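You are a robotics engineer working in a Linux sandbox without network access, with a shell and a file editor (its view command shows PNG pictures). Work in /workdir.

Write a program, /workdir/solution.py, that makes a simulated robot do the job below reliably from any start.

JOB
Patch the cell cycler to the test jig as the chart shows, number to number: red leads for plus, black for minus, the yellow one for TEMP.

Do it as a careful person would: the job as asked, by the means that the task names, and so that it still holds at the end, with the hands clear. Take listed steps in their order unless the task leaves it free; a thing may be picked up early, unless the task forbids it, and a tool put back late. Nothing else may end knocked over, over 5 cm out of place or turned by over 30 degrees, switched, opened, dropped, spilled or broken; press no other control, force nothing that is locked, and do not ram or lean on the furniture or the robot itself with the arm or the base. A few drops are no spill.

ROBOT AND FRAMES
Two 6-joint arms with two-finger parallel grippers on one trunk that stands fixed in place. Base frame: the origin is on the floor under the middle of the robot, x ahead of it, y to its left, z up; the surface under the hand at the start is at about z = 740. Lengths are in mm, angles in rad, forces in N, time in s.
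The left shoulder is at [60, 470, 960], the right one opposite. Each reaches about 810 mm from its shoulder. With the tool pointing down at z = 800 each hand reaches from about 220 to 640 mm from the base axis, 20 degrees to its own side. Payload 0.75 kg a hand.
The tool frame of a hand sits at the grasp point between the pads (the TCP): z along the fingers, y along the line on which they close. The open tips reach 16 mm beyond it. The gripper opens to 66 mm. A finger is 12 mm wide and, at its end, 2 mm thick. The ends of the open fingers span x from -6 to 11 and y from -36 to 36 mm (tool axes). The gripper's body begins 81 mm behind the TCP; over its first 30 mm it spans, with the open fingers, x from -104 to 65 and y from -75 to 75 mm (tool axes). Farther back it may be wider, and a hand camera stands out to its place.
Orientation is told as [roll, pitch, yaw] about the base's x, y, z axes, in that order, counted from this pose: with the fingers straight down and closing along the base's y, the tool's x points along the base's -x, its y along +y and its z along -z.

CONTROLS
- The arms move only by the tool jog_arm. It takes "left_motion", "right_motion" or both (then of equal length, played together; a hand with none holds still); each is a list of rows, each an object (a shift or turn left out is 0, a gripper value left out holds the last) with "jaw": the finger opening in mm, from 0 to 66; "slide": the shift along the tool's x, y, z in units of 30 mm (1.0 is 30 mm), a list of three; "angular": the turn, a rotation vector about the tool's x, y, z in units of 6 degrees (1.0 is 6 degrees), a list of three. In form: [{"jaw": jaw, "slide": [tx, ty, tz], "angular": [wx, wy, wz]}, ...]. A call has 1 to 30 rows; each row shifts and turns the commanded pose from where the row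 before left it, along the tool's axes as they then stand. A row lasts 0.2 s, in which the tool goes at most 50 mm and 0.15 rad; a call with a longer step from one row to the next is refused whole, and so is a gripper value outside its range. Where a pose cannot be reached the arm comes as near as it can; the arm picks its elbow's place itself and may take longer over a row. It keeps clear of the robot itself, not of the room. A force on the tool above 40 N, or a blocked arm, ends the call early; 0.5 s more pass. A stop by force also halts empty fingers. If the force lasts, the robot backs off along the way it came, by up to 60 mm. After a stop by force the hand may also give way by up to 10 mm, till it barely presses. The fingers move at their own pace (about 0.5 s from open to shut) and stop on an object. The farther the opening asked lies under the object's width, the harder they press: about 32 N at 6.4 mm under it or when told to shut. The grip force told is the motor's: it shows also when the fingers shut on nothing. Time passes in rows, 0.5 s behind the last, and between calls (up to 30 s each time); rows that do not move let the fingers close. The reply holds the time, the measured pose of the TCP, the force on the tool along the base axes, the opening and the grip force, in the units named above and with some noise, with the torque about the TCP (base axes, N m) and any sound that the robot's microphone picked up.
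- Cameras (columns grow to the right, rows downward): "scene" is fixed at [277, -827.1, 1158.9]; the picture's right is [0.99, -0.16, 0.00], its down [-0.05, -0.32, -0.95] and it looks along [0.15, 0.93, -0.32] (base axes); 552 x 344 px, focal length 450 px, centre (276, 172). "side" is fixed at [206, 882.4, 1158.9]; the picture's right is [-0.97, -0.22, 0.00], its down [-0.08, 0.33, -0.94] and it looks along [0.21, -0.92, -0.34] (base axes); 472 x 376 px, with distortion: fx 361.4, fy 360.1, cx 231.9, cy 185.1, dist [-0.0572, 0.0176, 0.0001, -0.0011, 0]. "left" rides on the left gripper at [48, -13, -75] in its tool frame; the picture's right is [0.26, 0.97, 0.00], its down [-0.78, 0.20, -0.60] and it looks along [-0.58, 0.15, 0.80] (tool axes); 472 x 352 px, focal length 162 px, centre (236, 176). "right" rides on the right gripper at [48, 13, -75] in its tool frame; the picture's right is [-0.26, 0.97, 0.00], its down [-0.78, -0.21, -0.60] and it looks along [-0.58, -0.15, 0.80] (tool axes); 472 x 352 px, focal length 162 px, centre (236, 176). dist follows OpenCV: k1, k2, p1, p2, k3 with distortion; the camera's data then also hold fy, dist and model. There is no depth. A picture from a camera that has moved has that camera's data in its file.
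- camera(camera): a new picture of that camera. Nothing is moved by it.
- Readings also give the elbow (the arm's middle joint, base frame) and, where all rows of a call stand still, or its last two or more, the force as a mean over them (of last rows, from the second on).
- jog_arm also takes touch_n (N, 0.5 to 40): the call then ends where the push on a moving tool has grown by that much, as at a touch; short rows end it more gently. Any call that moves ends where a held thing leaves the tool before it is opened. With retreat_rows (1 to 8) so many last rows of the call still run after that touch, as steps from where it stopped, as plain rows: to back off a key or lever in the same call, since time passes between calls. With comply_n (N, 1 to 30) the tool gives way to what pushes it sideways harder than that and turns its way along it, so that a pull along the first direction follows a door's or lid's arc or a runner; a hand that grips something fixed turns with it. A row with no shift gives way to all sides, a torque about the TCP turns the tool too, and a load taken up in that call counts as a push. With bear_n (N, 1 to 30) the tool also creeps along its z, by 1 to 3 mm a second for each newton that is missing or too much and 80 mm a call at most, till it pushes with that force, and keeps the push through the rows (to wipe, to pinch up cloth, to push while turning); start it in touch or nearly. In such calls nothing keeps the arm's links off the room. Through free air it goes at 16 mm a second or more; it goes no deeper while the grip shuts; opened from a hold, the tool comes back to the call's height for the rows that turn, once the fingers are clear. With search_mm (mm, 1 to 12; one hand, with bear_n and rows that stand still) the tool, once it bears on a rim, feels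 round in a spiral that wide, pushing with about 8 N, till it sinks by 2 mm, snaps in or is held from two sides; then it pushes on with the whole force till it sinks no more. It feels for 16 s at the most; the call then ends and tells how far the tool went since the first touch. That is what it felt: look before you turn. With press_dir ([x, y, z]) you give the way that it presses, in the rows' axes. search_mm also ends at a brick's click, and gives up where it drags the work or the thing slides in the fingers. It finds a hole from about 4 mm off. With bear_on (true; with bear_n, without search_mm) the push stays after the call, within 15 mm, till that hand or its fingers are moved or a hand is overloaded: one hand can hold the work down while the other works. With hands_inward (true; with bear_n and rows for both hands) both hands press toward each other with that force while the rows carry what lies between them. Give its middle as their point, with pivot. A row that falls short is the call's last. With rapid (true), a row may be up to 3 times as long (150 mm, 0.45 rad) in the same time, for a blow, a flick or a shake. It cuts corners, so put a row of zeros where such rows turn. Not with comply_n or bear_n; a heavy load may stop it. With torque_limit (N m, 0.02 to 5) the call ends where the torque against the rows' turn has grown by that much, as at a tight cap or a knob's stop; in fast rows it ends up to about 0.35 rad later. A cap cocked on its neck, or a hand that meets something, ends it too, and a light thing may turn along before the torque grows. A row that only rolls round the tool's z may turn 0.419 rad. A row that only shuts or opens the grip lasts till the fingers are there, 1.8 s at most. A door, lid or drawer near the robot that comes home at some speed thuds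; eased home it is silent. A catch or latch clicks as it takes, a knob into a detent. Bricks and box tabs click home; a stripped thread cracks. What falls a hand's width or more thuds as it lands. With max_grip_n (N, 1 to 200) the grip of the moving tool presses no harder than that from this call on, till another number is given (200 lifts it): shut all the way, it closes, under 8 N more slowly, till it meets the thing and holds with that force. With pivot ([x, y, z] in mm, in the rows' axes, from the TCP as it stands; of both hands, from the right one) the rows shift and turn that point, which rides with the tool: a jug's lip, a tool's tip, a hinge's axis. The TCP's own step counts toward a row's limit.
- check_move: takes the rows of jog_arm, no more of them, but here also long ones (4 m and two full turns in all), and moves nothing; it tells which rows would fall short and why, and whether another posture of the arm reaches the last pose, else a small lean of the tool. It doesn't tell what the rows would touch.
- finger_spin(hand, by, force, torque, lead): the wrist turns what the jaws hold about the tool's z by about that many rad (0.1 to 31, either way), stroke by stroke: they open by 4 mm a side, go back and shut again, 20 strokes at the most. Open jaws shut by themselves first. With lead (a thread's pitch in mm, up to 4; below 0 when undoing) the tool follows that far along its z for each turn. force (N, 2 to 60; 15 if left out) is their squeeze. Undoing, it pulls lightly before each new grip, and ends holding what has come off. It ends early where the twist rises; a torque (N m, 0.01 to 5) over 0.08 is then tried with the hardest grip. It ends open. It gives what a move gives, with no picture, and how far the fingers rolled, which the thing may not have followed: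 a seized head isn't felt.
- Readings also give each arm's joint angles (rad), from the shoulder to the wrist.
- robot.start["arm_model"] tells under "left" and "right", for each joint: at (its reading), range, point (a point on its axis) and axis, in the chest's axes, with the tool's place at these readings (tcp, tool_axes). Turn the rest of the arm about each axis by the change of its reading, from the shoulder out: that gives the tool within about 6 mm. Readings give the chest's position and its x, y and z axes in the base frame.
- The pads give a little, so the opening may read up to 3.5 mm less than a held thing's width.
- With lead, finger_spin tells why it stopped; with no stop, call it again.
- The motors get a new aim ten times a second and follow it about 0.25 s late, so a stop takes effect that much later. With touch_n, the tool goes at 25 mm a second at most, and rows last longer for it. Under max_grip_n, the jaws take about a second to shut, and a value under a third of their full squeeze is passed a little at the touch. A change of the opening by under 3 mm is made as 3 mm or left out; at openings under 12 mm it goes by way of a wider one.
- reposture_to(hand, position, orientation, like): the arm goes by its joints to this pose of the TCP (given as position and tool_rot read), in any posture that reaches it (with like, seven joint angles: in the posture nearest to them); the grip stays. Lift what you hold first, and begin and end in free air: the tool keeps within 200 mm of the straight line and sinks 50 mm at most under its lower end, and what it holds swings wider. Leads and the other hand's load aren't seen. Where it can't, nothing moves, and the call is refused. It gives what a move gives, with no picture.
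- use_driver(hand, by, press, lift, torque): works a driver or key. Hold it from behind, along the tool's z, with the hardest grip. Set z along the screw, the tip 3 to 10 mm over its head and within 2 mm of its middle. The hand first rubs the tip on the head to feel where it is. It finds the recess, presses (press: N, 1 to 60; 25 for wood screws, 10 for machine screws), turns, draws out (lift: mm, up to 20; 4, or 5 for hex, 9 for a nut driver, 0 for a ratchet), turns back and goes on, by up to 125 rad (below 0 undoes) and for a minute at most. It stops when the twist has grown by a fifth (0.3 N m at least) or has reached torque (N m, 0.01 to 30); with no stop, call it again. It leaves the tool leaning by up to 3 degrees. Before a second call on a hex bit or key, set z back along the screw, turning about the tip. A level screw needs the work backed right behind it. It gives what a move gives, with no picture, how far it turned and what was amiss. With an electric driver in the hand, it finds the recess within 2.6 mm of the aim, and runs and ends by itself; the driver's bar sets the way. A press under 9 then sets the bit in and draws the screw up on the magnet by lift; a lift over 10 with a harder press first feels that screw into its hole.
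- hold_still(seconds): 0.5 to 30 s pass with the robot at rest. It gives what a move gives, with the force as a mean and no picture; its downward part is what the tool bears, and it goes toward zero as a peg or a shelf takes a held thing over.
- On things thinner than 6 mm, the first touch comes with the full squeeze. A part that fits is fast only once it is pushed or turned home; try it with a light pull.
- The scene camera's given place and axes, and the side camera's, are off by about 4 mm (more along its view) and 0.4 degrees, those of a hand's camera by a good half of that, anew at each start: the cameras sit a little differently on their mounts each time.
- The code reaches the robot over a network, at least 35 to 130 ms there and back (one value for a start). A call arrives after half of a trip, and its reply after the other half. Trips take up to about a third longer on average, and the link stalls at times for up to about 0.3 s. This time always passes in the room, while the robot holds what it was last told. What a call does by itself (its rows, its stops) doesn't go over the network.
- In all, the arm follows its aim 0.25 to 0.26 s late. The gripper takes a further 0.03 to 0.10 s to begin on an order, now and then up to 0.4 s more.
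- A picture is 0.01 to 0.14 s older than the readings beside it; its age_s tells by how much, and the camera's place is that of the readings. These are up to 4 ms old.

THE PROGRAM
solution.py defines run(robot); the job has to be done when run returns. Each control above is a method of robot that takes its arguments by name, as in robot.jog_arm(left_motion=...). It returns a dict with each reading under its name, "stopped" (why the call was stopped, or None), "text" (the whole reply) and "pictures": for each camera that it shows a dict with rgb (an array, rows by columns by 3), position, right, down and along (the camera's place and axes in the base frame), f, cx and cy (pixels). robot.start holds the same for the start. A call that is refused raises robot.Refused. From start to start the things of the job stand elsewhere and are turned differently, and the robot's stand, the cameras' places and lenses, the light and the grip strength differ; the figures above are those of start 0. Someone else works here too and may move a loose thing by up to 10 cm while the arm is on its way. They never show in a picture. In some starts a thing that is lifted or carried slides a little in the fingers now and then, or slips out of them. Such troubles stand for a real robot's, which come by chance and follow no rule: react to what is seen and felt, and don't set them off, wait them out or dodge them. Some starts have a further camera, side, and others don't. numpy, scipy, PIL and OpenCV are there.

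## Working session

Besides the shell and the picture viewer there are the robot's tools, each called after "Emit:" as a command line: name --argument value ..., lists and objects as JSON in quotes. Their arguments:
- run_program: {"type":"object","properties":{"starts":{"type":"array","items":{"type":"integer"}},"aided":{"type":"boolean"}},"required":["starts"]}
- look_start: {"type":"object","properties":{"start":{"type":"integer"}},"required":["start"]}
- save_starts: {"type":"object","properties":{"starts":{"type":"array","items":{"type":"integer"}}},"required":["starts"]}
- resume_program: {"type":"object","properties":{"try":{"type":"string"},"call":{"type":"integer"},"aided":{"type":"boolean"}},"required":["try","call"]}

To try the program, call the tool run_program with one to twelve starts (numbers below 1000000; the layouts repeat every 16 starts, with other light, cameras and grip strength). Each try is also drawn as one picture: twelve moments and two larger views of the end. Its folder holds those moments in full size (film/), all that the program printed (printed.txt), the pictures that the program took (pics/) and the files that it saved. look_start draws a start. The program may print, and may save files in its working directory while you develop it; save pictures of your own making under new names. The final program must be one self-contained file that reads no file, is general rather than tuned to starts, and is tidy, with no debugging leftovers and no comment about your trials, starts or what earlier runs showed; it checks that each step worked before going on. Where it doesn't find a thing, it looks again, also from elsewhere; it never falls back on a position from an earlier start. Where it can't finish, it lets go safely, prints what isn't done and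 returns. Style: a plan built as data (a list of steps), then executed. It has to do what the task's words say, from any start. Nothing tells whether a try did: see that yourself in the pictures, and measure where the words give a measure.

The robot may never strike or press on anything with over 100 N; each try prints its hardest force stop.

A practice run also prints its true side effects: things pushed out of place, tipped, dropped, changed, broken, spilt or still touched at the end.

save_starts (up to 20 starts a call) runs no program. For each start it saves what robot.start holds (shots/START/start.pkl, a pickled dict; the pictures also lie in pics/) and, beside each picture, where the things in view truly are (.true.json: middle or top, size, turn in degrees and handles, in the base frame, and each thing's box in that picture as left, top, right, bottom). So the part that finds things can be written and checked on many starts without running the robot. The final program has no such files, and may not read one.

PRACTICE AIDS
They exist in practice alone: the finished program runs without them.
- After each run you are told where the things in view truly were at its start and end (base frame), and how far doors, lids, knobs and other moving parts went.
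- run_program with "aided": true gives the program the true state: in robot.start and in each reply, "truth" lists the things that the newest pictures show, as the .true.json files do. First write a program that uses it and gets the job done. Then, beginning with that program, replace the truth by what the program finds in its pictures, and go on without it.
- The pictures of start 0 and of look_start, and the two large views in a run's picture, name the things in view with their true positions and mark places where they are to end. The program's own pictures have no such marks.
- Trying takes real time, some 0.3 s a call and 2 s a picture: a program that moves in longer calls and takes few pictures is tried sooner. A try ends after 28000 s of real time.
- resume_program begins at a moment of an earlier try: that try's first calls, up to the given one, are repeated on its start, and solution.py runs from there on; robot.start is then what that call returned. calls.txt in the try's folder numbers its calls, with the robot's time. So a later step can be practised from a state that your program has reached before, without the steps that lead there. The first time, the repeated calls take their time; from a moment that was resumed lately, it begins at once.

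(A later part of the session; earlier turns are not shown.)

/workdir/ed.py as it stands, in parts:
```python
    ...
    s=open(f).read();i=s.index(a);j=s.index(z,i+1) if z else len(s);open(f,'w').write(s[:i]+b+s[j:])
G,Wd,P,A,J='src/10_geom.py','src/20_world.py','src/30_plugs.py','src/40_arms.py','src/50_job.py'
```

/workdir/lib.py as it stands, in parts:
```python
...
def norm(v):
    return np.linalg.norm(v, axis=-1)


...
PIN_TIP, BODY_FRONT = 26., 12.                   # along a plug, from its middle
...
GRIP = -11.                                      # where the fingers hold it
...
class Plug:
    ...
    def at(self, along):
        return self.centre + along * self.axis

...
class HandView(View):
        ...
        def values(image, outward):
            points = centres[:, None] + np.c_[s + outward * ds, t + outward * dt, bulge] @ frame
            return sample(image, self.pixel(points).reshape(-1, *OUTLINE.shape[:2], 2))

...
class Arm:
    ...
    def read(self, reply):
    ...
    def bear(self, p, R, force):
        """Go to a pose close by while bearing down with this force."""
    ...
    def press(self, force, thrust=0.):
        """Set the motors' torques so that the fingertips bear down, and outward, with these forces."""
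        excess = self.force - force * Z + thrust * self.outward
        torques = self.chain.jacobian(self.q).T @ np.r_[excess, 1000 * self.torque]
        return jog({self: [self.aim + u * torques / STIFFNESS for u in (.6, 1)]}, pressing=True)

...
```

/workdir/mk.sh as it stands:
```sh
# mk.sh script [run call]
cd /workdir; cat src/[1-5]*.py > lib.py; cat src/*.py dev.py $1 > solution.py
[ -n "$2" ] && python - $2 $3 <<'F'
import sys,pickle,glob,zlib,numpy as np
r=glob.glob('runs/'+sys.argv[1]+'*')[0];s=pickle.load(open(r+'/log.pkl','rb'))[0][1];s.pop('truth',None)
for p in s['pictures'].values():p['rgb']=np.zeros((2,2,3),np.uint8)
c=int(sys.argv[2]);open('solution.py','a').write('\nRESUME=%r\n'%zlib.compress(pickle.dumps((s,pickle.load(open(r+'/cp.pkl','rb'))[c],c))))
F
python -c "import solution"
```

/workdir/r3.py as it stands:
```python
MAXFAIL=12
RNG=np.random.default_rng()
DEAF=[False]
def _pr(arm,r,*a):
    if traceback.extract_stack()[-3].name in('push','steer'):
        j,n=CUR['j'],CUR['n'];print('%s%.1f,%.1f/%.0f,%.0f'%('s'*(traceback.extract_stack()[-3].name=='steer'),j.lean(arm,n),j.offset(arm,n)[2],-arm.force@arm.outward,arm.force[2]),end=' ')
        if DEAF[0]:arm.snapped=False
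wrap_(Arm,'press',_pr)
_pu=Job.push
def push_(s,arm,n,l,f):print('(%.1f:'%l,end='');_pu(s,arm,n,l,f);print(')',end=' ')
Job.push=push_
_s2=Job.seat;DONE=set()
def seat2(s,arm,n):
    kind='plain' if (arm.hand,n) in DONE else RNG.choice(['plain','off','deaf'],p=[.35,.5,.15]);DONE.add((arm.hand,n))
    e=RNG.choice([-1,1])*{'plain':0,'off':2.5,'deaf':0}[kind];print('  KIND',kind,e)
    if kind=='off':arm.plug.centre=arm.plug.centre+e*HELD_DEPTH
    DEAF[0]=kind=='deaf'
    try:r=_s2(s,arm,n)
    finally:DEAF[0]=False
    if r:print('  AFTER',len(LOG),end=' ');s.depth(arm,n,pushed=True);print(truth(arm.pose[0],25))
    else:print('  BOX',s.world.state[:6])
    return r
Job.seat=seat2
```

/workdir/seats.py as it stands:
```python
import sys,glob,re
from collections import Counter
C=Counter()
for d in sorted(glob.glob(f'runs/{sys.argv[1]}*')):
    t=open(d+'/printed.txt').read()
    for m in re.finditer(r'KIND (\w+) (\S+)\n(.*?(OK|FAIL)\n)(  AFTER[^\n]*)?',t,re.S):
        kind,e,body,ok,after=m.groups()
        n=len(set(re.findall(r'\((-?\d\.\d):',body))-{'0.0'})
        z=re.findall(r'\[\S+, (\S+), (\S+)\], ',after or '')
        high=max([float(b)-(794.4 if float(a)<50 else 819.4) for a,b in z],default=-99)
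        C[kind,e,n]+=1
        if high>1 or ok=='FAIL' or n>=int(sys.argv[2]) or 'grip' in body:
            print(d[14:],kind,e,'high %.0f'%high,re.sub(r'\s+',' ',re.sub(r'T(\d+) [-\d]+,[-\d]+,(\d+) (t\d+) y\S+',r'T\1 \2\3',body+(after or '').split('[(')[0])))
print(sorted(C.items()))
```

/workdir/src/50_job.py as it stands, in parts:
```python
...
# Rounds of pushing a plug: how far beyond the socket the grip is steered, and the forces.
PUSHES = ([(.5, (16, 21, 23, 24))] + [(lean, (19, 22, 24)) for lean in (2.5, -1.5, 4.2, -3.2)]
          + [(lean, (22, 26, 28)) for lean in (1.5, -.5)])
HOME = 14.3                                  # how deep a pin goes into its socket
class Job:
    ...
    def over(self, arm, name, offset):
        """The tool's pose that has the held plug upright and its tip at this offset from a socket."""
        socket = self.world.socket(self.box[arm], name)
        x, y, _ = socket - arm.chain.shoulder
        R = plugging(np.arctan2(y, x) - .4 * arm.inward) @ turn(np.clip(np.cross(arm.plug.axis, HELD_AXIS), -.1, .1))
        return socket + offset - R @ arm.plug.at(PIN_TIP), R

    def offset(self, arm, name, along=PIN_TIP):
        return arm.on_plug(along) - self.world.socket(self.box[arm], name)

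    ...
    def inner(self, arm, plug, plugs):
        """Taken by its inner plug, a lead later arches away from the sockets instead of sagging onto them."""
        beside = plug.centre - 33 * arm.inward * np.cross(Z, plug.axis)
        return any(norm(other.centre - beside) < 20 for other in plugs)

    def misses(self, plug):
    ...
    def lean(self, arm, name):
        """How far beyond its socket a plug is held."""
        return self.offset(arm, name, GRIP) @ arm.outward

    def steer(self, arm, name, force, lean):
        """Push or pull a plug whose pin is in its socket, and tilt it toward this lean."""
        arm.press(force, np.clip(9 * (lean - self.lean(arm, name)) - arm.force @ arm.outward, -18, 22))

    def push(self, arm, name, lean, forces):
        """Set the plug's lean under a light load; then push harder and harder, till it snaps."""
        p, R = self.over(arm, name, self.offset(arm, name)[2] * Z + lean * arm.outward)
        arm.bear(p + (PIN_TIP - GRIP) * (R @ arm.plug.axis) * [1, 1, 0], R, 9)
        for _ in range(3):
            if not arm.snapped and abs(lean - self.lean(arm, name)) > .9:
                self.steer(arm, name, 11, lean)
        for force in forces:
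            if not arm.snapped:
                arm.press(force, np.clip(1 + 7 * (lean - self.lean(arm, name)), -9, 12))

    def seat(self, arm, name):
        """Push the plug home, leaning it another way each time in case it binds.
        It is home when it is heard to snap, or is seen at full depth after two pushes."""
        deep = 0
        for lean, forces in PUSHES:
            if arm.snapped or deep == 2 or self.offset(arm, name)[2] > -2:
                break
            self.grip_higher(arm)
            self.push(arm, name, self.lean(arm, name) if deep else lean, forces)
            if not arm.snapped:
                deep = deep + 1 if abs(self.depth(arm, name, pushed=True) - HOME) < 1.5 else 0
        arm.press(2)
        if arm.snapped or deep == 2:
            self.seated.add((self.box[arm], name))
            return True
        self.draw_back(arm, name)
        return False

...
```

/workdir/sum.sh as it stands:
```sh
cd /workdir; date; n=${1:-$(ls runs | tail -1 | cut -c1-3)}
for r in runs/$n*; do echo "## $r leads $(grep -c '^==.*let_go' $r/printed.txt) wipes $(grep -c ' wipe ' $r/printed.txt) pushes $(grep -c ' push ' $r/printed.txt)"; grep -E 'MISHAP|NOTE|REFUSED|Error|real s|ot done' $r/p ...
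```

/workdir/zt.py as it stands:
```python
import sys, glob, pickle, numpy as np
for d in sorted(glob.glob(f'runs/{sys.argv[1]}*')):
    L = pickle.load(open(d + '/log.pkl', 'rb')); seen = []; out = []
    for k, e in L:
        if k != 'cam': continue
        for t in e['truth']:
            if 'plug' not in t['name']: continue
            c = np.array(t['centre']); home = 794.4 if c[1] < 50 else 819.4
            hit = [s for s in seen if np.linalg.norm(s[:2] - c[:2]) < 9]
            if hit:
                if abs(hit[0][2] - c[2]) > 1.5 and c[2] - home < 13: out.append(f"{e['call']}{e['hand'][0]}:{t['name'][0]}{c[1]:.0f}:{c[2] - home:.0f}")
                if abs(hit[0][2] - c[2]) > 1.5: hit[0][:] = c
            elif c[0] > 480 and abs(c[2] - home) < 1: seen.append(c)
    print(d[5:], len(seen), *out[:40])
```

View /workdir/v/m.png

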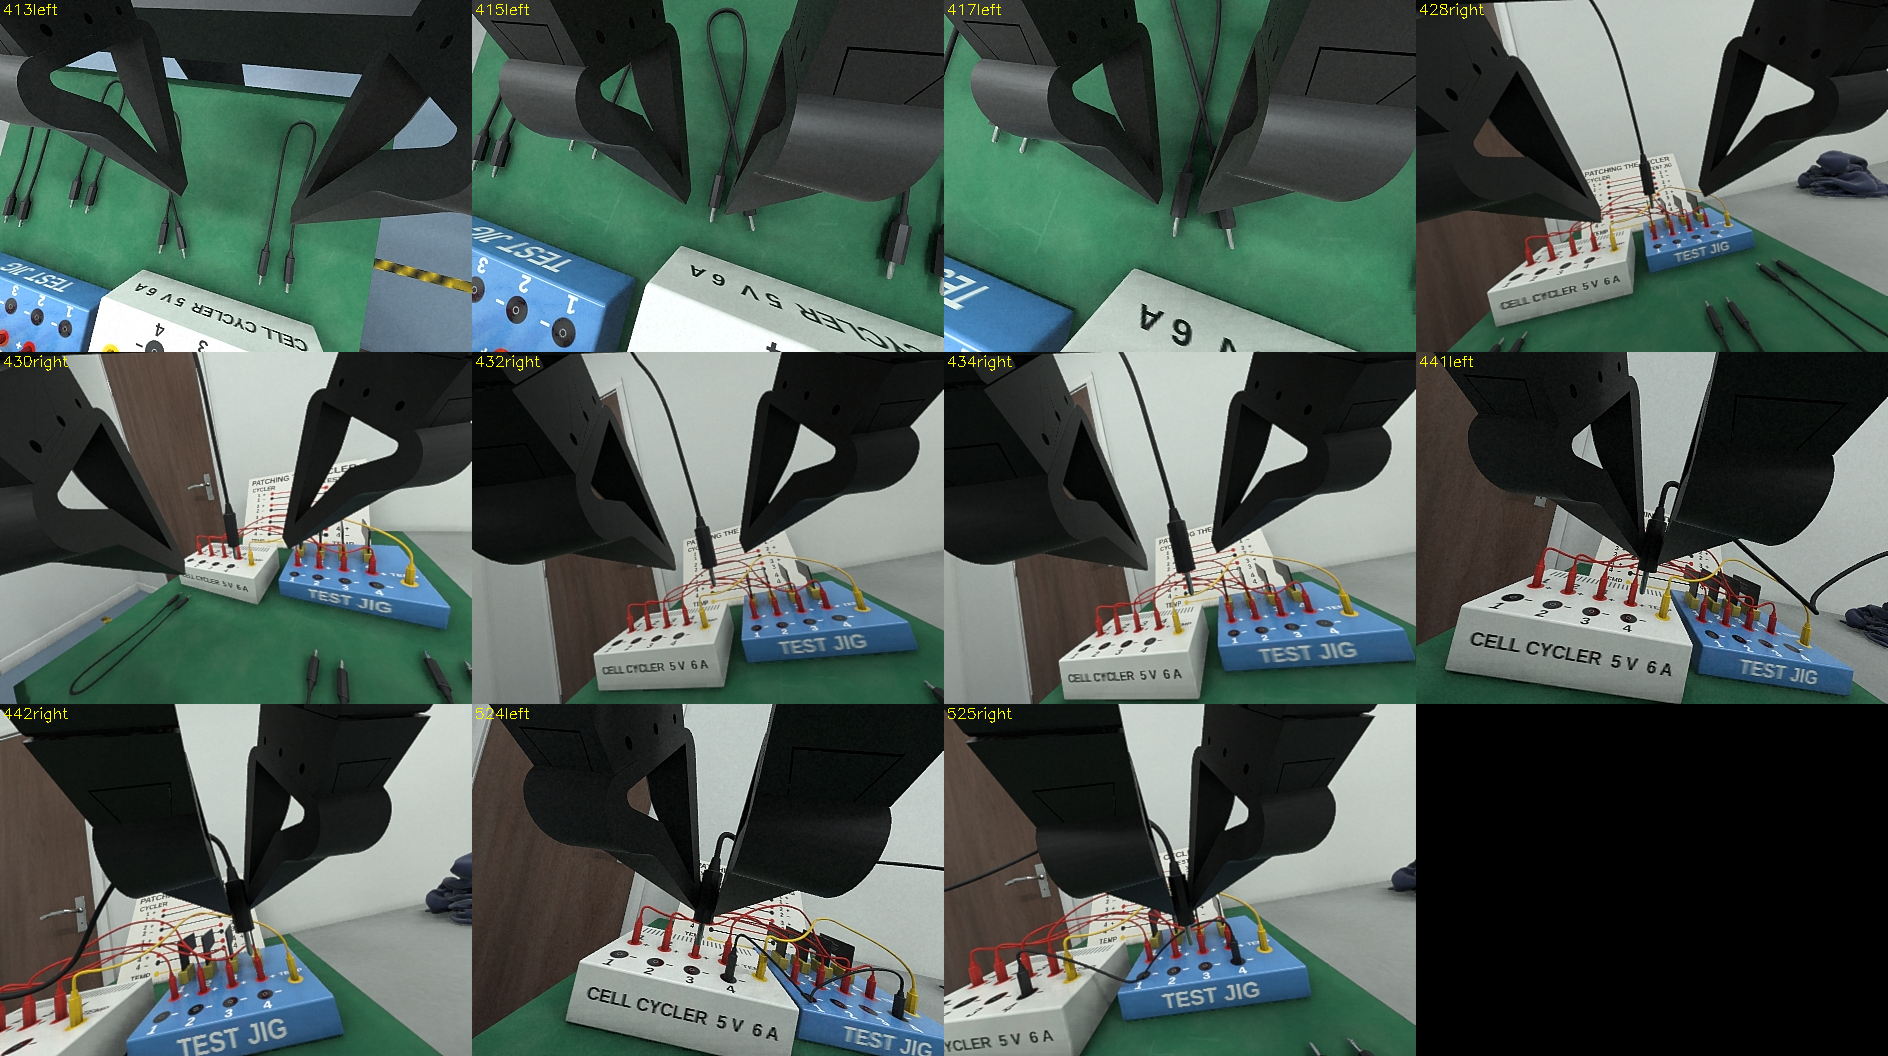

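```bash
cd /workdir && cat > pairs.py <<'F'
import re,glob,numpy as np,pickle,cv2
seen={};n=0;ims=[]
for d in sorted(glob.glob('runs/03[0-6]*')+glob.glob('runs/039*')+glob.glob('runs/04*')):
    t=open(d+'/printed.txt').read();st=d.split('start')[1]
    for tag,l in re.findall(r'lying (\d+) (\[.*\])',t):
        P=eval(l)
        for i,(c,y,s) in enumerate(P):
            for c2,y2,s2 in P:
                a=np.radians(y);dv=np.array(c2[:2])-c[:2];lat=dv@[-np.sin(a),np.cos(a)];al=dv@[np.cos(a),np.sin(a)]
                if np.hypot(lat-33,al)<20:
                    key=(st,round(c[1]/25))
                    if key not in seen or abs(y2-y)>abs(seen[key][0]):seen[key]=(y2-y,round(lat),round(al),d[5:],int(tag),c[:2])
v=np.array([x[0] for x in seen.values()]);print(len(v),np.percentile(v,[0,1,3,10,50,90,97,99,100]))
for x in seen.values():
    if abs(x[0])>=12:
        print(x);L=pickle.load(open(f'runs/{x[3]}/log.pkl','rb'));e=L[x[4]][1]
        im=np.ascontiguousarray(e['pic']['rgb'][::-1,::-1,::-1]);cv2.putText(im,str(x),(2,14),0,.5,(0,255,255),1);ims.append(im[:300])
ims=ims[:12];ims+=[ims[0]*0]*(-len(ims)%4)
cv2.imwrite('v/m.png',np.vstack([np.hstack(ims[k:k+4]) for k in range(0,len(ims),4)]))
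F
python pairs.py
```

```text
305 [-317.   -258.     -5.88   -1.      1.      6.     20.64   32.8    66.  ]
(14, 35, -1, '031_start15', 528, [384, -263])
(-15, 23, 0, '033_start3', 781, [355, -179])
(24, 17, 10, '033_start8', 209, [366, 169])
(66, 31, 8, '032_start8', 341, [382, 91])
(-268, 44, 14, '035_start2', 371, [375, 179])
(18, 23, 10, '035_start2', 796, [319, -139])
(-269, 20, 11, '033_start7', 577, [373, -43])
(28, 28, -1, '033_start7', 438, [431, 85])
(-270, 41, 18, '034_start2', 380, [378, 123])
(42, 22, 8, '035_start2', 756, [335, -124])
(-18, 40, -1, '034_start4', 287, [367, -163])
(22, 21, -2, '034_start4', 823, [309, -112])
(-16, 27, -5, '034_start6', 776, [313, -94])
(-13, 29, 1, '035_start10', 855, [348, -194])
(-317, 24, 12, '035_start5', 403, [383, -67])
(33, 37, -19, '042_start55', 166, [483, -57])
(26, 28, 1, '036_start55', 383, [432, 88])
(33, 36, -17, '040_start103', 92, [484, -57])
(21, 29, 1, '039_start103', 332, [432, 88])
(24, 29, -1, '041_start55', 478, [431, 87])
```

View /workdir/v/m.png

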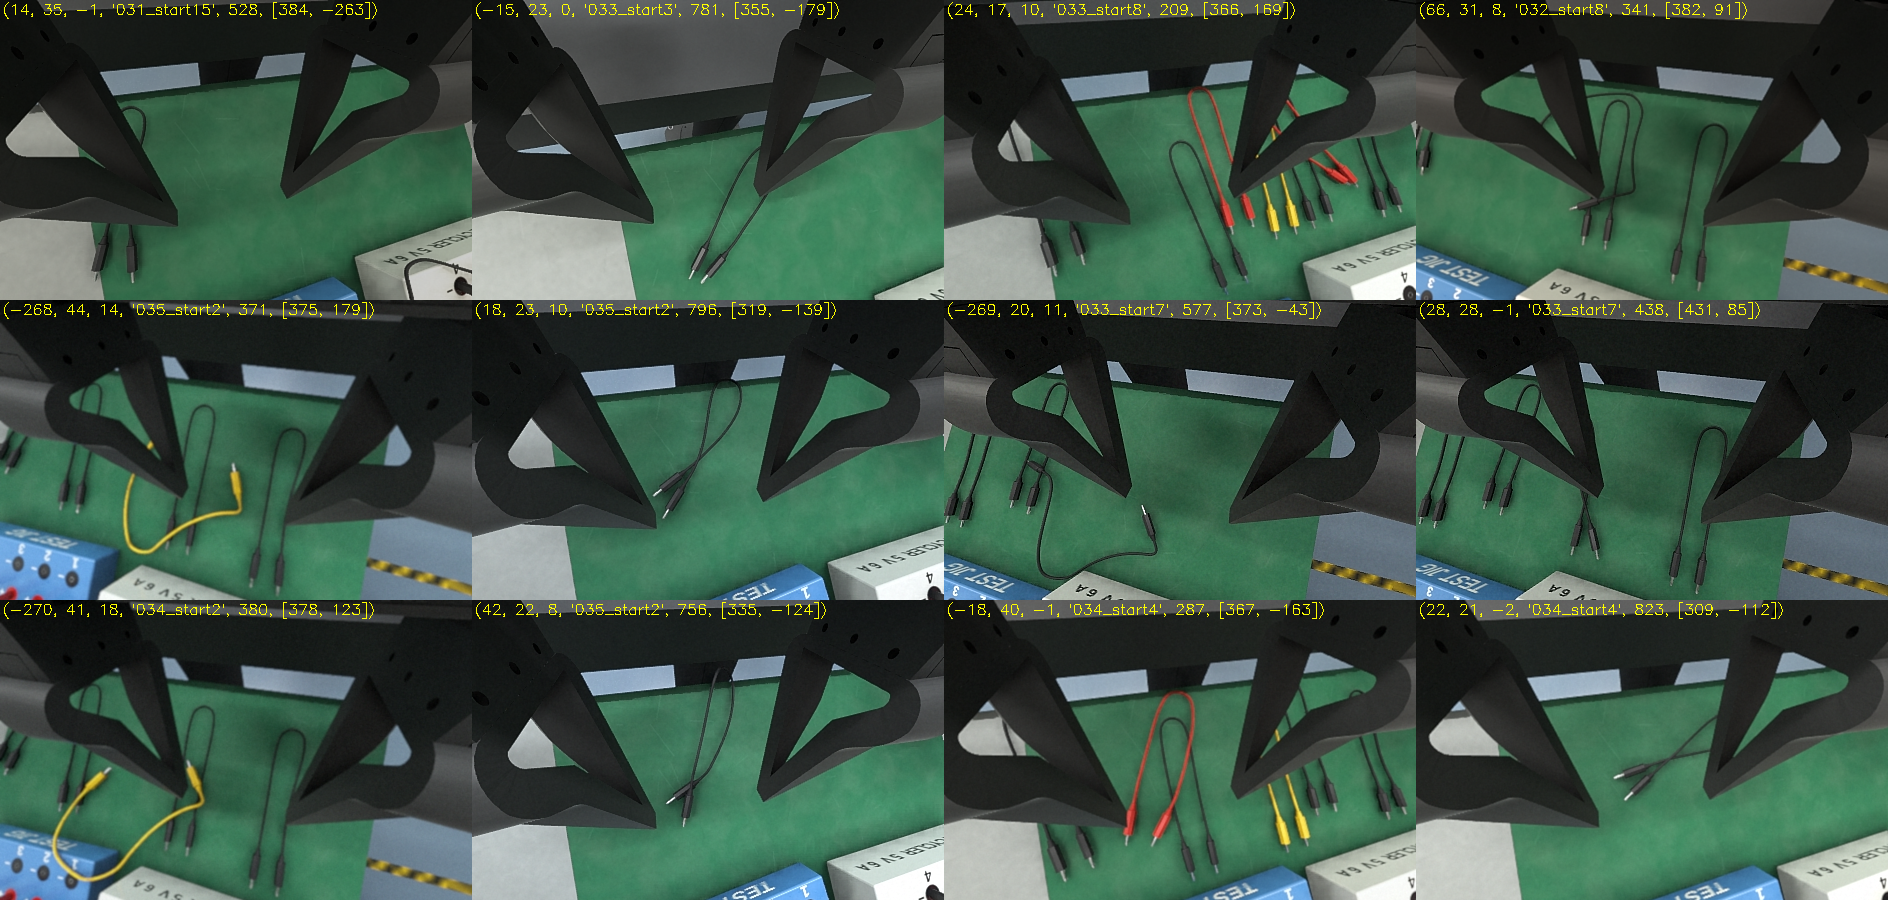

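```bash
cd /workdir && mkdir -p old/src_043 && cp src/*.py old/src_043/ && python - <<'F'
p='src/50_job.py';s=open(p).read()
def rep(a,b):
    global s
    assert s.count(a)==1,a
    s=s.replace(a,b)
rep('''        """Taken by its inner plug, a lead later arches away from the sockets instead of sagging onto them."""
        beside = plug.centre - 33 * arm.inward * np.cross(Z, plug.axis)
        return any(norm(other.centre - beside) < 20 for other in plugs)
''','''        """Taken by its inner end, a lead later arches away from the sockets instead of sagging onto them.
        The ends are told by where their cables head, as these may cross."""
        outward = -arm.inward * np.cross(Z, plug.axis)
        return any((other.at(-100) - plug.centre) @ outward > 0 for other in plugs for gap in (-33, 33)
                   if norm(other.centre - plug.centre - gap * outward) < 20)
''')
a=s.index('    def steer(');b=s.index('    def seat(')
s=s[:a]+'''    def steer(self, arm, name, force, lean):
        """Push or pull a plug whose pin is in its socket, and tilt it toward this lean."""
        arm.press(force, np.clip(1 + 8 * (lean - self.lean(arm, name)), -17, 20))

    def push(self, arm, name, lean, forces):
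        """Set the plug's lean under a light load; then push harder and harder, till it snaps."""
        p, R = self.over(arm, name, self.offset(arm, name)[2] * Z + lean * arm.outward)
        arm.bear(p + (PIN_TIP - GRIP) * (R @ arm.plug.axis) * [1, 1, 0], R, 9)
        for force in forces:
            if not arm.snapped:
                self.steer(arm, name, force, lean)

'''+s[b:]
rep("for lean in (2.5, -1.5, 4.2, -3.2)]","for lean in (2.5, -2.5, 4.2, -4)]")
rep("for lean in (1.5, -.5)])","for lean in (1.5, -1)])")
open(p,'w').write(s)
F
sh mk.sh r3.py
```

```text
(no output)
```

Emit:
run_program --starts '[52,53,55,103]' --aided true

```text
start 52: the program ran to its end; ended at 1142 s after 760 calls; force stops 0; side effects: none; picture: runs/044_start52/film.png
truly, at the start (base frame, mm): red lead middle [324.0, 311.0, 742.0]; red plug middle [437.0, 331.0, 746.0], turned 92.0 degrees; red plug middle [438.0, 298.0, 746.0], turned 92.0 degrees; black lead middle [312.0, 248.0, 742.0]; black plug middle [425.0, 264.0, 746.0], turned 90.0 degrees; black plug middle [425.0, 232.0, 746.0], turned 90.0 degrees; red lead middle [277.0, 181.0, 742.0]; red plug middle [390.0, 202.0, 746.0], turned 92.0 degrees; red plug middle [391.0, 169.0, 746.0], turned 92.0 degrees; black lead middle [277.0, 121.0, 742.0]; black plug middle [390.0, 139.0, 746.0], turned 91.0 degrees; black plug middle [390.0, 106.0, 746.0], turned 91.0 degrees; yellow lead middle [313.0, 58.0, 742.0]; yellow plug middle [426.0, 75.0, 746.0], turned 90.0 degrees; yellow plug middle [426.0, 43.0, 746.0], turned 90.0 degrees; red lead middle [312.0, -16.0, 742.0]
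truly, at the end (base frame, mm): red lead middle [586.0, 47.0, 852.0]; red plug middle [542.0, -86.0, 794.0], turned -48.0 degrees; red plug middle [552.0, 185.0, 819.0], turned -93.0 degrees; black lead middle [543.0, 46.0, 854.0]; black plug middle [500.0, -87.0, 794.0], turned -45.0 degrees; black plug middle [510.0, 185.0, 819.0], turned -91.0 degrees; red lead middle [587.0, 94.0, 847.0]; red plug middle [541.0, -41.0, 794.0], turned -46.0 degrees; red plug middle [552.0, 231.0, 819.0], turned -85.0 degrees; black lead middle [544.0, 0.0, 855.0]; black plug middle [501.0, -133.0, 794.0], turned -50.0 degrees; black plug middle [510.0, 139.0, 819.0], turned -97.0 degrees; yellow lead middle [563.0, -46.0, 858.0]; yellow plug middle [522.0, -179.0, 794.0], turned -45.0 degrees; yellow plug middle [530.0, 93.0, 819.0], turned -104.0 degrees; red lead middle [586.0, 141.0, 843.0]

start 53: the program ran to its end; ended at 1107 s after 760 calls; force stops 0; side effects: none; picture: runs/044_start53/film.png
truly, at the start (base frame, mm): red lead middle [303.0, 323.0, 742.0]; red plug middle [417.0, 330.0, 746.0], turned 85.0 degrees; red plug middle [414.0, 297.0, 746.0], turned 85.0 degrees; black lead middle [312.0, 248.0, 742.0]; black plug middle [425.0, 265.0, 746.0], turned 90.0 degrees; black plug middle [425.0, 232.0, 746.0], turned 90.0 degrees; red lead middle [315.0, 179.0, 742.0]; red plug middle [428.0, 197.0, 746.0], turned 91.0 degrees; red plug middle [428.0, 164.0, 746.0], turned 91.0 degrees; black lead middle [314.0, 111.0, 742.0]; black plug middle [426.0, 132.0, 746.0], turned 92.0 degrees; black plug middle [428.0, 99.0, 746.0], turned 92.0 degrees; yellow lead middle [312.0, 50.0, 742.0]; yellow plug middle [425.0, 67.0, 746.0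], turned 90.0 degrees; yellow plug middle [425.0, 34.0, 746.0], turned 90.0 degrees; red lead middle [311.0, -9.0, 742.0]
truly, at the end (base frame, mm): red lead middle [612.0, 58.0, 855.0]; red plug middle [589.0, -74.0, 794.0], turned -51.0 degrees; red plug middle [552.0, 185.0, 819.0], turned -88.0 degrees; black lead middle [566.0, 57.0, 863.0]; black plug middle [547.0, -73.0, 795.0], turned -50.0 degrees; black plug middle [510.0, 185.0, 819.0], turned -92.0 degrees; red lead middle [614.0, 106.0, 850.0]; red plug middle [590.0, -28.0, 794.0], turned -45.0 degrees; red plug middle [552.0, 231.0, 819.0], turned -86.0 degrees; black lead middle [568.0, 12.0, 856.0]; black plug middle [546.0, -119.0, 794.0], turned -51.0 degrees; black plug middle [510.0, 139.0, 819.0], turned -95.0 degrees; yellow lead middle [586.0, -33.0, 857.0]; yellow plug middle [565.0, -165.0, 794.0], turned -42.0 degrees; yellow plug middle [530.0, 93.0, 819.0], turned -100.0 degrees; red lead middle [614.0, 153.0, 846.0]

start 55: the program ran to its end; ended at 1191 s after 793 calls; force stops 0; side effects: none; picture: runs/044_start55/film.png
truly, at the start (base frame, mm): red lead middle [291.0, 320.0, 742.0]; red plug middle [406.0, 328.0, 746.0], turned 85.0 degrees; red plug middle [403.0, 295.0, 746.0], turned 85.0 degrees; black lead middle [312.0, 248.0, 742.0]; black plug middle [425.0, 264.0, 746.0], turned 90.0 degrees; black plug middle [425.0, 232.0, 746.0], turned 90.0 degrees; red lead middle [307.0, 183.0, 742.0]; red plug middle [420.0, 200.0, 746.0], turned 90.0 degrees; red plug middle [420.0, 167.0, 746.0], turned 90.0 degrees; black lead middle [308.0, 114.0, 743.0]; black plug middle [418.0, 136.0, 746.0], turned 89.0 degrees; black plug middle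 [424.0, 102.0, 746.0], turned 93.0 degrees; yellow lead middle [261.0, 95.0, 743.0]; yellow plug middle [370.0, 59.0, 746.0], turned 68.0 degrees; yellow plug middle [356.0, 31.0, 746.0], turned 64.0 degrees; red lead middle [350.0, -20.0, 742.0]
truly, at the end (base frame, mm): red lead middle [611.0, 100.0, 852.0]; red plug middle [597.0, -41.0, 794.0], turned -49.0 degrees; red plug middle [552.0, 231.0, 819.0], turned -85.0 degrees; black lead middle [560.0, 49.0, 873.0]; black plug middle [556.0, -88.0, 794.0], turned -39.0 degrees; black plug middle [510.0, 185.0, 819.0], turned -110.0 degrees; red lead middle [611.0, 147.0, 847.0]; red plug middle [596.0, 5.0, 794.0], turned -31.0 degrees; red plug middle [552.0, 277.0, 819.0], turned -97.0 degrees; black lead middle [563.0, 4.0, 861.0]; black plug middle [510.0, 139.0, 819.0], turned 86.0 degrees; black plug middle [557.0, -134.0, 794.0], turned 129.0 degrees; yellow lead middle [587.0, -40.0, 856.0]; yellow plug middle [578.0, -179.0, 794.0], turned -53.0 degrees; yellow plug middle [530.0, 93.0, 819.0], turned -101.0 degrees; red lead middle [601.0, 9.0, 854.0]

start 103: the program ran to its end; ended at 1204 s after 801 calls; force stops 1, the hardest at 40 N; side effects: none; picture: runs/044_start103/film.png
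truly, at the start (base frame, mm): red lead middle [291.0, 320.0, 742.0]; red plug middle [406.0, 328.0, 746.0], turned 85.0 degrees; red plug middle [403.0, 295.0, 746.0], turned 85.0 degrees; black lead middle [312.0, 248.0, 742.0]; black plug middle [425.0, 264.0, 746.0], turned 90.0 degrees; black plug middle [425.0, 232.0, 746.0], turned 90.0 degrees; red lead middle [307.0, 183.0, 742.0]; red plug middle [420.0, 200.0, 746.0], turned 90.0 degrees; red plug middle [420.0, 167.0, 746.0], turned 90.0 degrees; black lead middle [308.0, 114.0, 743.0]; black plug middle [418.0, 136.0, 746.0], turned 89.0 degrees; black plug middle [424.0, 102.0, 746.0], turned 93.0 degrees; yellow lead middle [261.0, 95.0, 743.0]; yellow plug middle [370.0, 59.0, 746.0], turned 68.0 degrees; yellow plug middle [356.0, 31.0, 746.0], turned 64.0 degrees; red lead middle [350.0, -20.0, 742.0]
truly, at the end (base frame, mm): red lead middle [611.0, 100.0, 854.0]; red plug middle [597.0, -41.0, 794.0], turned -47.0 degrees; red plug middle [552.0, 231.0, 819.0], turned -89.0 degrees; black lead middle [564.0, 50.0, 863.0]; black plug middle [556.0, -87.0, 794.0], turned -54.0 degrees; black plug middle [510.0, 185.0, 819.0], turned -91.0 degrees; red lead middle [612.0, 146.0, 852.0]; red plug middle [596.0, 5.0, 794.0], turned -45.0 degrees; red plug middle [552.0, 277.0, 819.0], turned -81.0 degrees; black lead middle [564.0, 5.0, 856.0]; black plug middle [510.0, 139.0, 819.0], turned 80.0 degrees; black plug middle [557.0, -133.0, 794.0], turned 128.0 degrees; yellow lead middle [585.0, -39.0, 856.0]; yellow plug middle [577.0, -179.0, 794.0], turned -53.0 degrees; yellow plug middle [529.0, 93.0, 822.0], turned -99.0 degrees; red lead middle [611.0, 8.0, 853.0]
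```

```bash
cd /workdir && sh sum.sh 044; python zt.py 044; grep -c ' settle ' runs/044*/printed.txt; python seats.py 044 4 | sed 's/settle [^)]*)[^)]*)/REGRIP/g' | cut -c1-1100
```

```text
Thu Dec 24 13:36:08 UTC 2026
## runs/044_start103 leads 9 wipes 22 pushes 18
MISHAP 3+ 272 273 3+: the pin did not find the hole in the cycler
  push r [-4.2  0.1 -4.1] (0.5:s-1.3,-8.9/20,18 s-0.8,-8.9/15,19 s-0.7,-9.0/19,23 s-0.7,-9.0/16,26 ) => [-1.7  0.2 -8.4] F26 g9.2 (2.5:  NOTE 663 jog_arm stopped in row 3
real s 1949
## runs/044_start52 leads 9 wipes 25 pushes 18
real s 1756
## runs/044_start53 leads 9 wipes 22 pushes 18
MISHAP 2- 619 620 2-: the pin did not find the hole in the cycler
real s 1729
## runs/044_start55 leads 9 wipes 19 pushes 18
MISHAP 1- 667 668 1-: the fingers missed the plug
real s 1874
044_start103 9
044_start52 10
044_start53 10
044_start55 10
runs/044_start103/printed.txt:9
runs/044_start52/printed.txt:9
runs/044_start53/printed.txt:12
runs/044_start55/printed.txt:15
103 off 2.5 high 2  push l [ 0.6 0. -7.3] (0.5:s0.9,-8.2/3,16 s0.5,-9.1/-2,21 s0.6,-9.3/2,21 s0.4,-9.4/-4,23 ) => [ 1. 0. -9.6] F23 g9.4 (2.5:s2.2,-11.9/11,19 s1.9,-12.1/1,21 s2.1,-12.3/8,23 ) => [ 1.9 -0.1 -12.3] F23 g9.2 (-2.5:) [ 0.6 0. -12.3] snap OK AFTER 467 => [ 1. 0. -11.9] F-0 g9.1 
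103 off -2.5 high -99  push r [-4.2 0.1 -4.1] (0.5:s-1.3,-8.9/20,18 s-0.8,-8.9/15,19 s-0.7,-9.0/19,23 s-0.7,-9.0/16,26 ) => [-1.7 0.2 -8.4] F26 g9.2 (2.5: NOTE 663 jog_arm stopped in row 3 (right hand): the force on the tool passed its limit at 40 N (the readings are from after the stop); the commanded pose is now the measured one [] s-0.1,-9.6/16,16 s0.1,-9.6/18,21 s0.3,-9.6/20,26 ) => [-0.7 0.2 -8.5] F26 g8.4 (-2.5:s-1.0,-8.7/-8,19 s-1.2,-8.8/-10,22 s-2.1,-10.0/-7,20 ) => [ -2.5 -0.2 -13. ] F20 g8.2 (-2.2:s-2.4,-16.9/5,18 s-2.6,-16.8/2,24 s-2.5,-16.7/6,22 ) => [ -2.5 0. -14.1] F22 g8.1 [ -2.8 0.6 -14.4] SILENT OK AFTER 681 => [ -2.6 0. -14. ] F5 g8.1 []
53 deaf 0 high -0  push r [ 0.5 -0.5 -4.2] (0.5:s1.0,-10.0/4,16 s0.5,-14.5/-4,18 s0.8,-14.8/-5,19 s-0.4,-19.2/-2,24 ) => [ -0.9 -0.3 -11.5] F24 g2.6 REGRIP 10.4 (2.5:s3.1,-13.2/9,20 s2.2,-15.5/4,21 s1.8,-18.4/0,22 ) => [ 2.1 0. -13.8] F22 g7.4 (2.0:s2.5,-14.6/0,18 s2.2,-15.5/-9,20 s2.1,-16.6/-2,24 ) => [ 1.8 0.1 -14. ] F24 g5.0 [ 1.8 0. -13.9] SILENT OK AFTER 162 => [ 1.8 0.1 -13.4] F3 g4.3 
53 off 2.5 high -99  push l [ 1.4 0.5 -7.7] (0.5:s1.0,-8.1/-1,17 s1.1,-8.3/0,21 s0.5,-10.3/-0,20 s0.1,-15.1/-3,23 ) => [-0. 0.1 -9.2] F23 g5.0 REGRIP 10.4 (2.5:s2.3,-9.5/14,21 s2.2,-10.2/9,23 s2.0,-12.7/4,19 ) => [ 0.8 0.2 -13.8] F19 g6.0 REGRIP 10.4 (0.7:s0.9,-16.7/0,21 s0.9,-16.6/-0,21 s1.1,-16.4/1,25 ) => [ 2.3 0.3 -13.4] F25 g8.5 [ 1.4 -0.5 -14.5] SILENT OK AFTER 333 => [ 2. 0.4 -13.3] F0 g8.3 []
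55 off -2.5 high -0  push r [ 1.1 -0.5 -3. ] (0.5:s0.6,-7.6/6,18 s0.5,-7.9/4,24 s0.6,-7.8/3,23 s0.7,-8.0/3,23 ) => [ 0.7 -0.1 -6.9] F23 g9.2 (2.5:s2.2,-8.5/16,22 s2.1,-8.6/7,23 s1.7,-8.7/5,23 ) => [ 2.5 -0.1 -7.2] F23 g7.2 (-2.5:s-1.0,-10.0/-14,17 s-1.5,-10.3/-10,20 s-1.9,-11.3/-8,20 ) => [-1.7 -0.3 -9.6] F20 g4.9 REGRIP 10.2 (4.2:s2.0,-10.8/21,19 s2.5,-11.5/18,20 s2.7,-13.2/11,24 ) => [ 2.4 0.4 -8.7] F24 g5.2 REGRIP 10.2 (-4.0:s0.0,-8.5/-13,17 s-1.1,-10.3/-13,22 s-2.0,-12.4/-13,20 ) => [-1.8 0.1 -8.9] F20 g7.4 (1.5:) [ -0.4 1.1 -15.3] snap OK AFTER 460 => [ -0.5 0.2 -14.4] F1 g7.3 
55 off -2.5 high -99  push l [-4. -0.3 -7.3] (0.5:s0.3,-10.4/13,19 s0.0,-10.6/5,21 s0.1,-10.7/6,21 s0.1,-11.5/4,23 ) => [-1. -0.4 -9.2] F23 g7.8 (2.5:s1.4,-12.7/15,19 s1.5,-12.9/13,22 s1.8,-14.2/8,23 ) => [ 2. -0.4 -9.9] F23 g3.8 REGRIP 10.1 (-2.5:s0.4,-9.4/-9,20 s-0.3,-10.0/-15,19 s-1.8,-13.7/-10,22 ) => [-2. 0.3 -9.1] F22 g4.5 REGRIP 10.2 (4.2:s2.8,-13.0/18,20 s3.2,-13.9/15,23 s3.1,-14.4/9,22 ) => [ 2.4 -0.5 -8.2] F22 g6.1 REGRIP 9.1 (-4.0:s0.9,-8.8/-17,16 s0.6,-9.0/-17,22 s0.6,-9.0/-15,25 ) => [ 2.1 0.5 -8.4] F25 g8.8 (1.5:s2.3,-13.9/-6,21 ) [ 2.2 -0.1 -14.2] snap OK AFTER 778 => [ 2.5 0.5 -12.8] F0 g7.7 []
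[(('deaf', '0', 1), 2), (('deaf', '0', 2), 9), (('deaf', '0', 3), 1), (('off', '-2.5', 1), 3), (('off', '-2.5', 2), 3), (('off', '-2.5', 3), 4), (('off', '-2.5', 4), 1), (('off', '-2.5', 6), 2), (('off', '2.5', 1), 9), (('off', '2.5', 2), 14), (('off', '2.5', 3), 2), (('plain', '0', 1), 20), (('plain', '0', 2), 1), (('plain', '0', 3), 1)]
```

```bash
cd /workdir && cat > logpics.py <<'F'
import pickle,cv2,numpy as np,sys
L=pickle.load(open(f'runs/{sys.argv[1]}/log.pkl','rb'));ims=[]
x0,x1,y0,y1,s,cols=eval(sys.argv[5]) if len(sys.argv)>5 else (0,472,0,352,1,4)
for n in range(int(sys.argv[3]),int(sys.argv[4])+1):
    k,e=L[n]
    if k=='cam' and e['hand'][0] in sys.argv[2]:
        im=cv2.resize(e['pic']['rgb'][::-1,::-1,::-1][y0:y1,x0:x1],None,fx=s,fy=s,interpolation=cv2.INTER_CUBIC);cv2.putText(im,str(n)+e['hand'],(2,14),0,.5,(0,255,255),1);ims.append(im)
ims+=[ims[0]*0]*(-len(ims)%cols)
cv2.imwrite('v/m.png',np.vstack([np.hstack(ims[k:k+cols]) for k in range(0,len(ims),cols)]))
F
awk '/== TEMP carry/{p=1} /== 4- take_lead/{p=0} p' runs/044_start103/printed.txt | cut -c1-300; python logpics.py 044_start103 l 420 467 '(130,350,150,290,2.6,3)'
```

```text
== TEMP carry 417 418
== TEMP plug_in 422 423
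  check 423 left (array([ 9.3,  0.1,  8.1, -0.4, -0.1]), 0.81) 10.2 trim -1
  wipe l -3,0,3/5 -1,2,2/4 -1,0,-4/4 0,0,-22/6 => [-0.4  0.2 -5.7] F5  OK trim -2
  check 431 right (array([10.5, -0.1,  3.5,  0.1,  0. ]), 0.83) 10.2 trim -1
  wipe r -4,5,3/4 -0,-0,-12/4 => [-1.  -0.2 -4.3] F9  OK trim -3
  KIND off -2.5
  push r [-3.5 -0.2 -4.2] (0.5:s-1.2,-9.5/18,15 s-0.8,-9.2/18,22 s-0.6,-9.3/14,24 s-0.6,-9.3/13,25 ) => [-0.8  0.6 -9.2] F25 g10.0 (2.5:s1.8,-11.4/15,21 s1.7,-11.4/11,22 s1.7,-11.5/11,25 ) => [ 1.3  0.7 -9.2] F25 g7.6 (-2.5:s-0.9,-11.7/-14,16 s-1.3,-12.2/-13,20 s-1.5,-13.9/-9,24 ) [ -1.4   0.1 -14.6
  AFTER 453 => [ -0.4   0.5 -13.9] F1 g6.8 [('y', [576.0, -180.0, 794.0], -53.0, 3)]
  KIND off 2.5
  push l [ 0.6  0.  -7.3] (0.5:s0.9,-8.2/3,16 s0.5,-9.1/-2,21 s0.6,-9.3/2,21 s0.4,-9.4/-4,23 ) => [ 1.   0.  -9.6] F23 g9.4 (2.5:s2.2,-11.9/11,19 s1.9,-12.1/1,21 s2.1,-12.3/8,23 ) => [  1.9  -0.1 -12.3] F23 g9.2 (-2.5:) [  0.6   0.  -12.3] snap OK
  AFTER 467 => [  1.    0.  -11.9] F-0 g9.1 [('y', [529.0, 93.0, 821.0], -102.0, 3)]
== TEMP let_go 467 468
```

View /workdir/v/m.png

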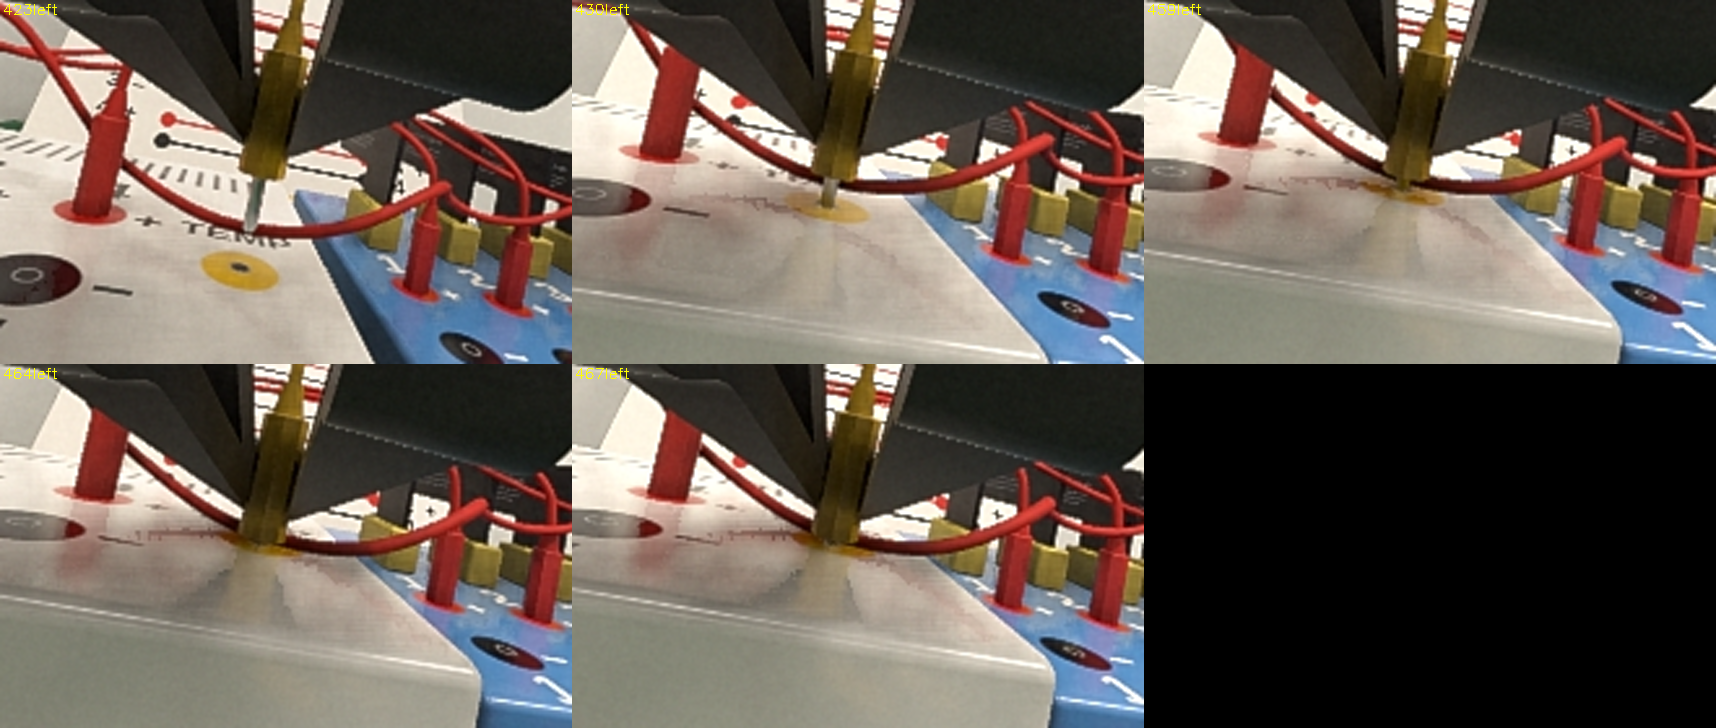

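```bash
cd /workdir && awk '/== 3\+ take_lead/{p=1} /== 4\+ take_other/{p=0} p' runs/044_start103/printed.txt | grep -vE 'follow|settle|push|AFTER|KIND' | cut -c1-260; awk '/== 3\+ take_lead/{p=1} /== TEMP take_lead/{p=0} p' runs/044_start55/printed.txt | grep -E 'take_lead|lying' | cut -c1-260; awk '/== 3\+ take_lead/{p=1} /== TEMP take_lead/{p=0} p' runs/043_start55/printed.txt | grep -E 'take_lead|lying' | cut -c1-260
```

```text
== 3+ take_lead 184 185
  lying 188 [([474, -18, 746], 20, 1.16), ([483, -58, 746], -9, 1.13), ([478, -91, 746], -9, 1.12), ([463, 13, 746], 22, 1.14), ([395, -102, 746], -146, 0.69)]
  lying 194 [([484, -56, 746], -10, 1.16), ([479, -89, 746], -10, 1.14), ([463, 15, 746], 21, 1.08), ([474, -16, 746], 21, 1.07), ([413, -93, 746], 43, 0.69)]
  lying 196 [([483, -57, 746], -10, 1.24)]
  lying 198 [([483, -57, 746], -10, 1.24)]
  grip right (array([10.7,  0. ,  9.5,  0. ,  0.3]), 1.24) 10.2
== 3+ take_other_end 205 206
  hang 209 [338.3   8.4 938. ] [-5.3 16. ] 1.3 [] 0.3
  grip left (array([10.1,  0. ,  3.8,  0. ,  2.1]), 1.31) 10.2
== 3+ regrip 220 221
== 3+ carry 220 221
== 3+ plug_in 225 226
  check 226 left (array([ 9.9,  0. ,  5.7, -0.5, -0.2]), 0.89) 10.2 trim 6
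  wipe l -3,-8,16/2 2,1,16/2 -2,-7,1/3 3,0,-1/4 1,-4,-1/4 4,-2,-0/4 3,-4,-0/4 5,-2,2/4 6,-7,-1/3 7,-3,-0/5 FAIL trim -6
  check 240 left (array([ 9.9,  0.1,  5.6, -0.1,  0. ]), 0.86) 10.2 trim -6
  wipe l -1,-5,2/6 -0,-5,3/6 -1,-6,0/4 3,-1,2/6 2,-5,3/3 4,-2,3/5 4,-7,2/4 7,-1,1/5 6,-4,1/5 8,-2,3/4 8,-5,2/5 FAIL trim -3
  check 255 left (array([ 9.9,  0.1,  5.5, -0.2,  0. ]), 0.87) 10.2 trim -3
  wipe l -3,-2,2/4 -2,-3,2/8 -1,-7,3/4 3,-2,5/5 2,-2,3/5 3,-1,2/6 2,-5,3/4 5,-3,3/7 3,-6,3/3 7,-0,1/5 7,-4,2/3 9,-1,2/5 9,-5,-0/4 10,-3,1/7 FAIL trim 0

MISHAP 3+ 272 273 3+: the pin did not find the hole in the cycler
== 3+ recover 274 275
== 3+ take_lead 277 278
== 3+ take_other_end 277 278
== 3+ regrip 277 278
== 3+ carry 277 278
== 3+ plug_in 282 283
  check 283 left (array([ 9.9,  0.1,  5.8, -0.2, -0. ]), 0.9) 10.2 trim 2
  wipe l -3,-4,3/5 -0,2,-7/3 -0,-0,-12/3 => [ 0.   0.1 -4.2] F8  OK trim -3
  check 290 right (array([10.5, -0.2,  7.9, -0. ,  0.6]), 0.79) 10.2 trim -4
  wipe r -3,2,5/6 -1,-1,-5/5 -1,-0,-11/4 => [-0.5 -0.2 -3.3] F7  OK trim -2
== 3+ let_go 319 320
== 4+ take_lead 322 323
  lying 326 [([474, -17, 746], 21, 1.16), ([462, 14, 746], 21, 1.15)]
  lying 332 [([463, 15, 746], 20, 1.09), ([475, -15, 746], 20, 1.05)]
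  lying 334 [([462, 15, 746], 21, 1.22)]
  lying 336 [([462, 15, 746], 21, 1.23)]
  grip right (array([ 9. ,  0. , 10. ,  0. ,  0.7]), 1.23) 10.2
== 3+ take_lead 161 162
  lying 165 [([474, -17, 746], 20, 1.17), ([483, -57, 746], -11, 1.15), ([478, -90, 746], -10, 1.13), ([462, 14, 746], 19, 1.16)]
  lying 171 [([484, -56, 746], -10, 1.14), ([478, -89, 746], -10, 1.12), ([462, 15, 746], 22, 1.07), ([475, -15, 746], 22, 1.02), ([411, -95, 746], 43, 0.71)]
  lying 173 [([483, -56, 746], -10, 1.23)]
  lying 175 [([483, -56, 746], -10, 1.24)]
== 4+ take_lead 228 229
  lying 232 [([474, -17, 746], 20, 1.17), ([462, 14, 746], 20, 1.16)]
  lying 238 [([462, 16, 746], 22, 1.04), ([474, -15, 746], 22, 1.04)]
  lying 240 [([462, 15, 746], 21, 1.2)]
  lying 242 [([462, 15, 746], 21, 1.22)]
== 3+ take_lead 170 171
  lying 174 [([473, -17, 746], 20, 1.17), ([462, 14, 746], 20, 1.16), ([483, -57, 746], -10, 1.14), ([477, -89, 746], -13, 1.13)]
  lying 180 [([484, -55, 746], -10, 1.12), ([478, -88, 746], -10, 1.13), ([462, 16, 746], 21, 1.09), ([474, -15, 746], 21, 1.05), ([411, -94, 746], 43, 0.7)]
  lying 182 [([462, 15, 746], 21, 1.21)]
  lying 184 [([462, 15, 746], 21, 1.22)]
== 4+ take_lead 264 265
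  lying 268 [([483, -56, 746], -11, 1.15), ([477, -89, 746], -10, 1.15)]
  lying 274 [([484, -55, 746], -10, 1.13), ([478, -88, 746], -10, 1.12), ([411, -93, 746], 43, 0.72)]
  lying 276 [([483, -56, 746], -10, 1.24)]
  lying 278 [([483, -56, 746], -10, 1.24)]
```

```bash
cd /workdir && python logpics.py 044_start103 lr 205 290
```

```text
(no output)
```

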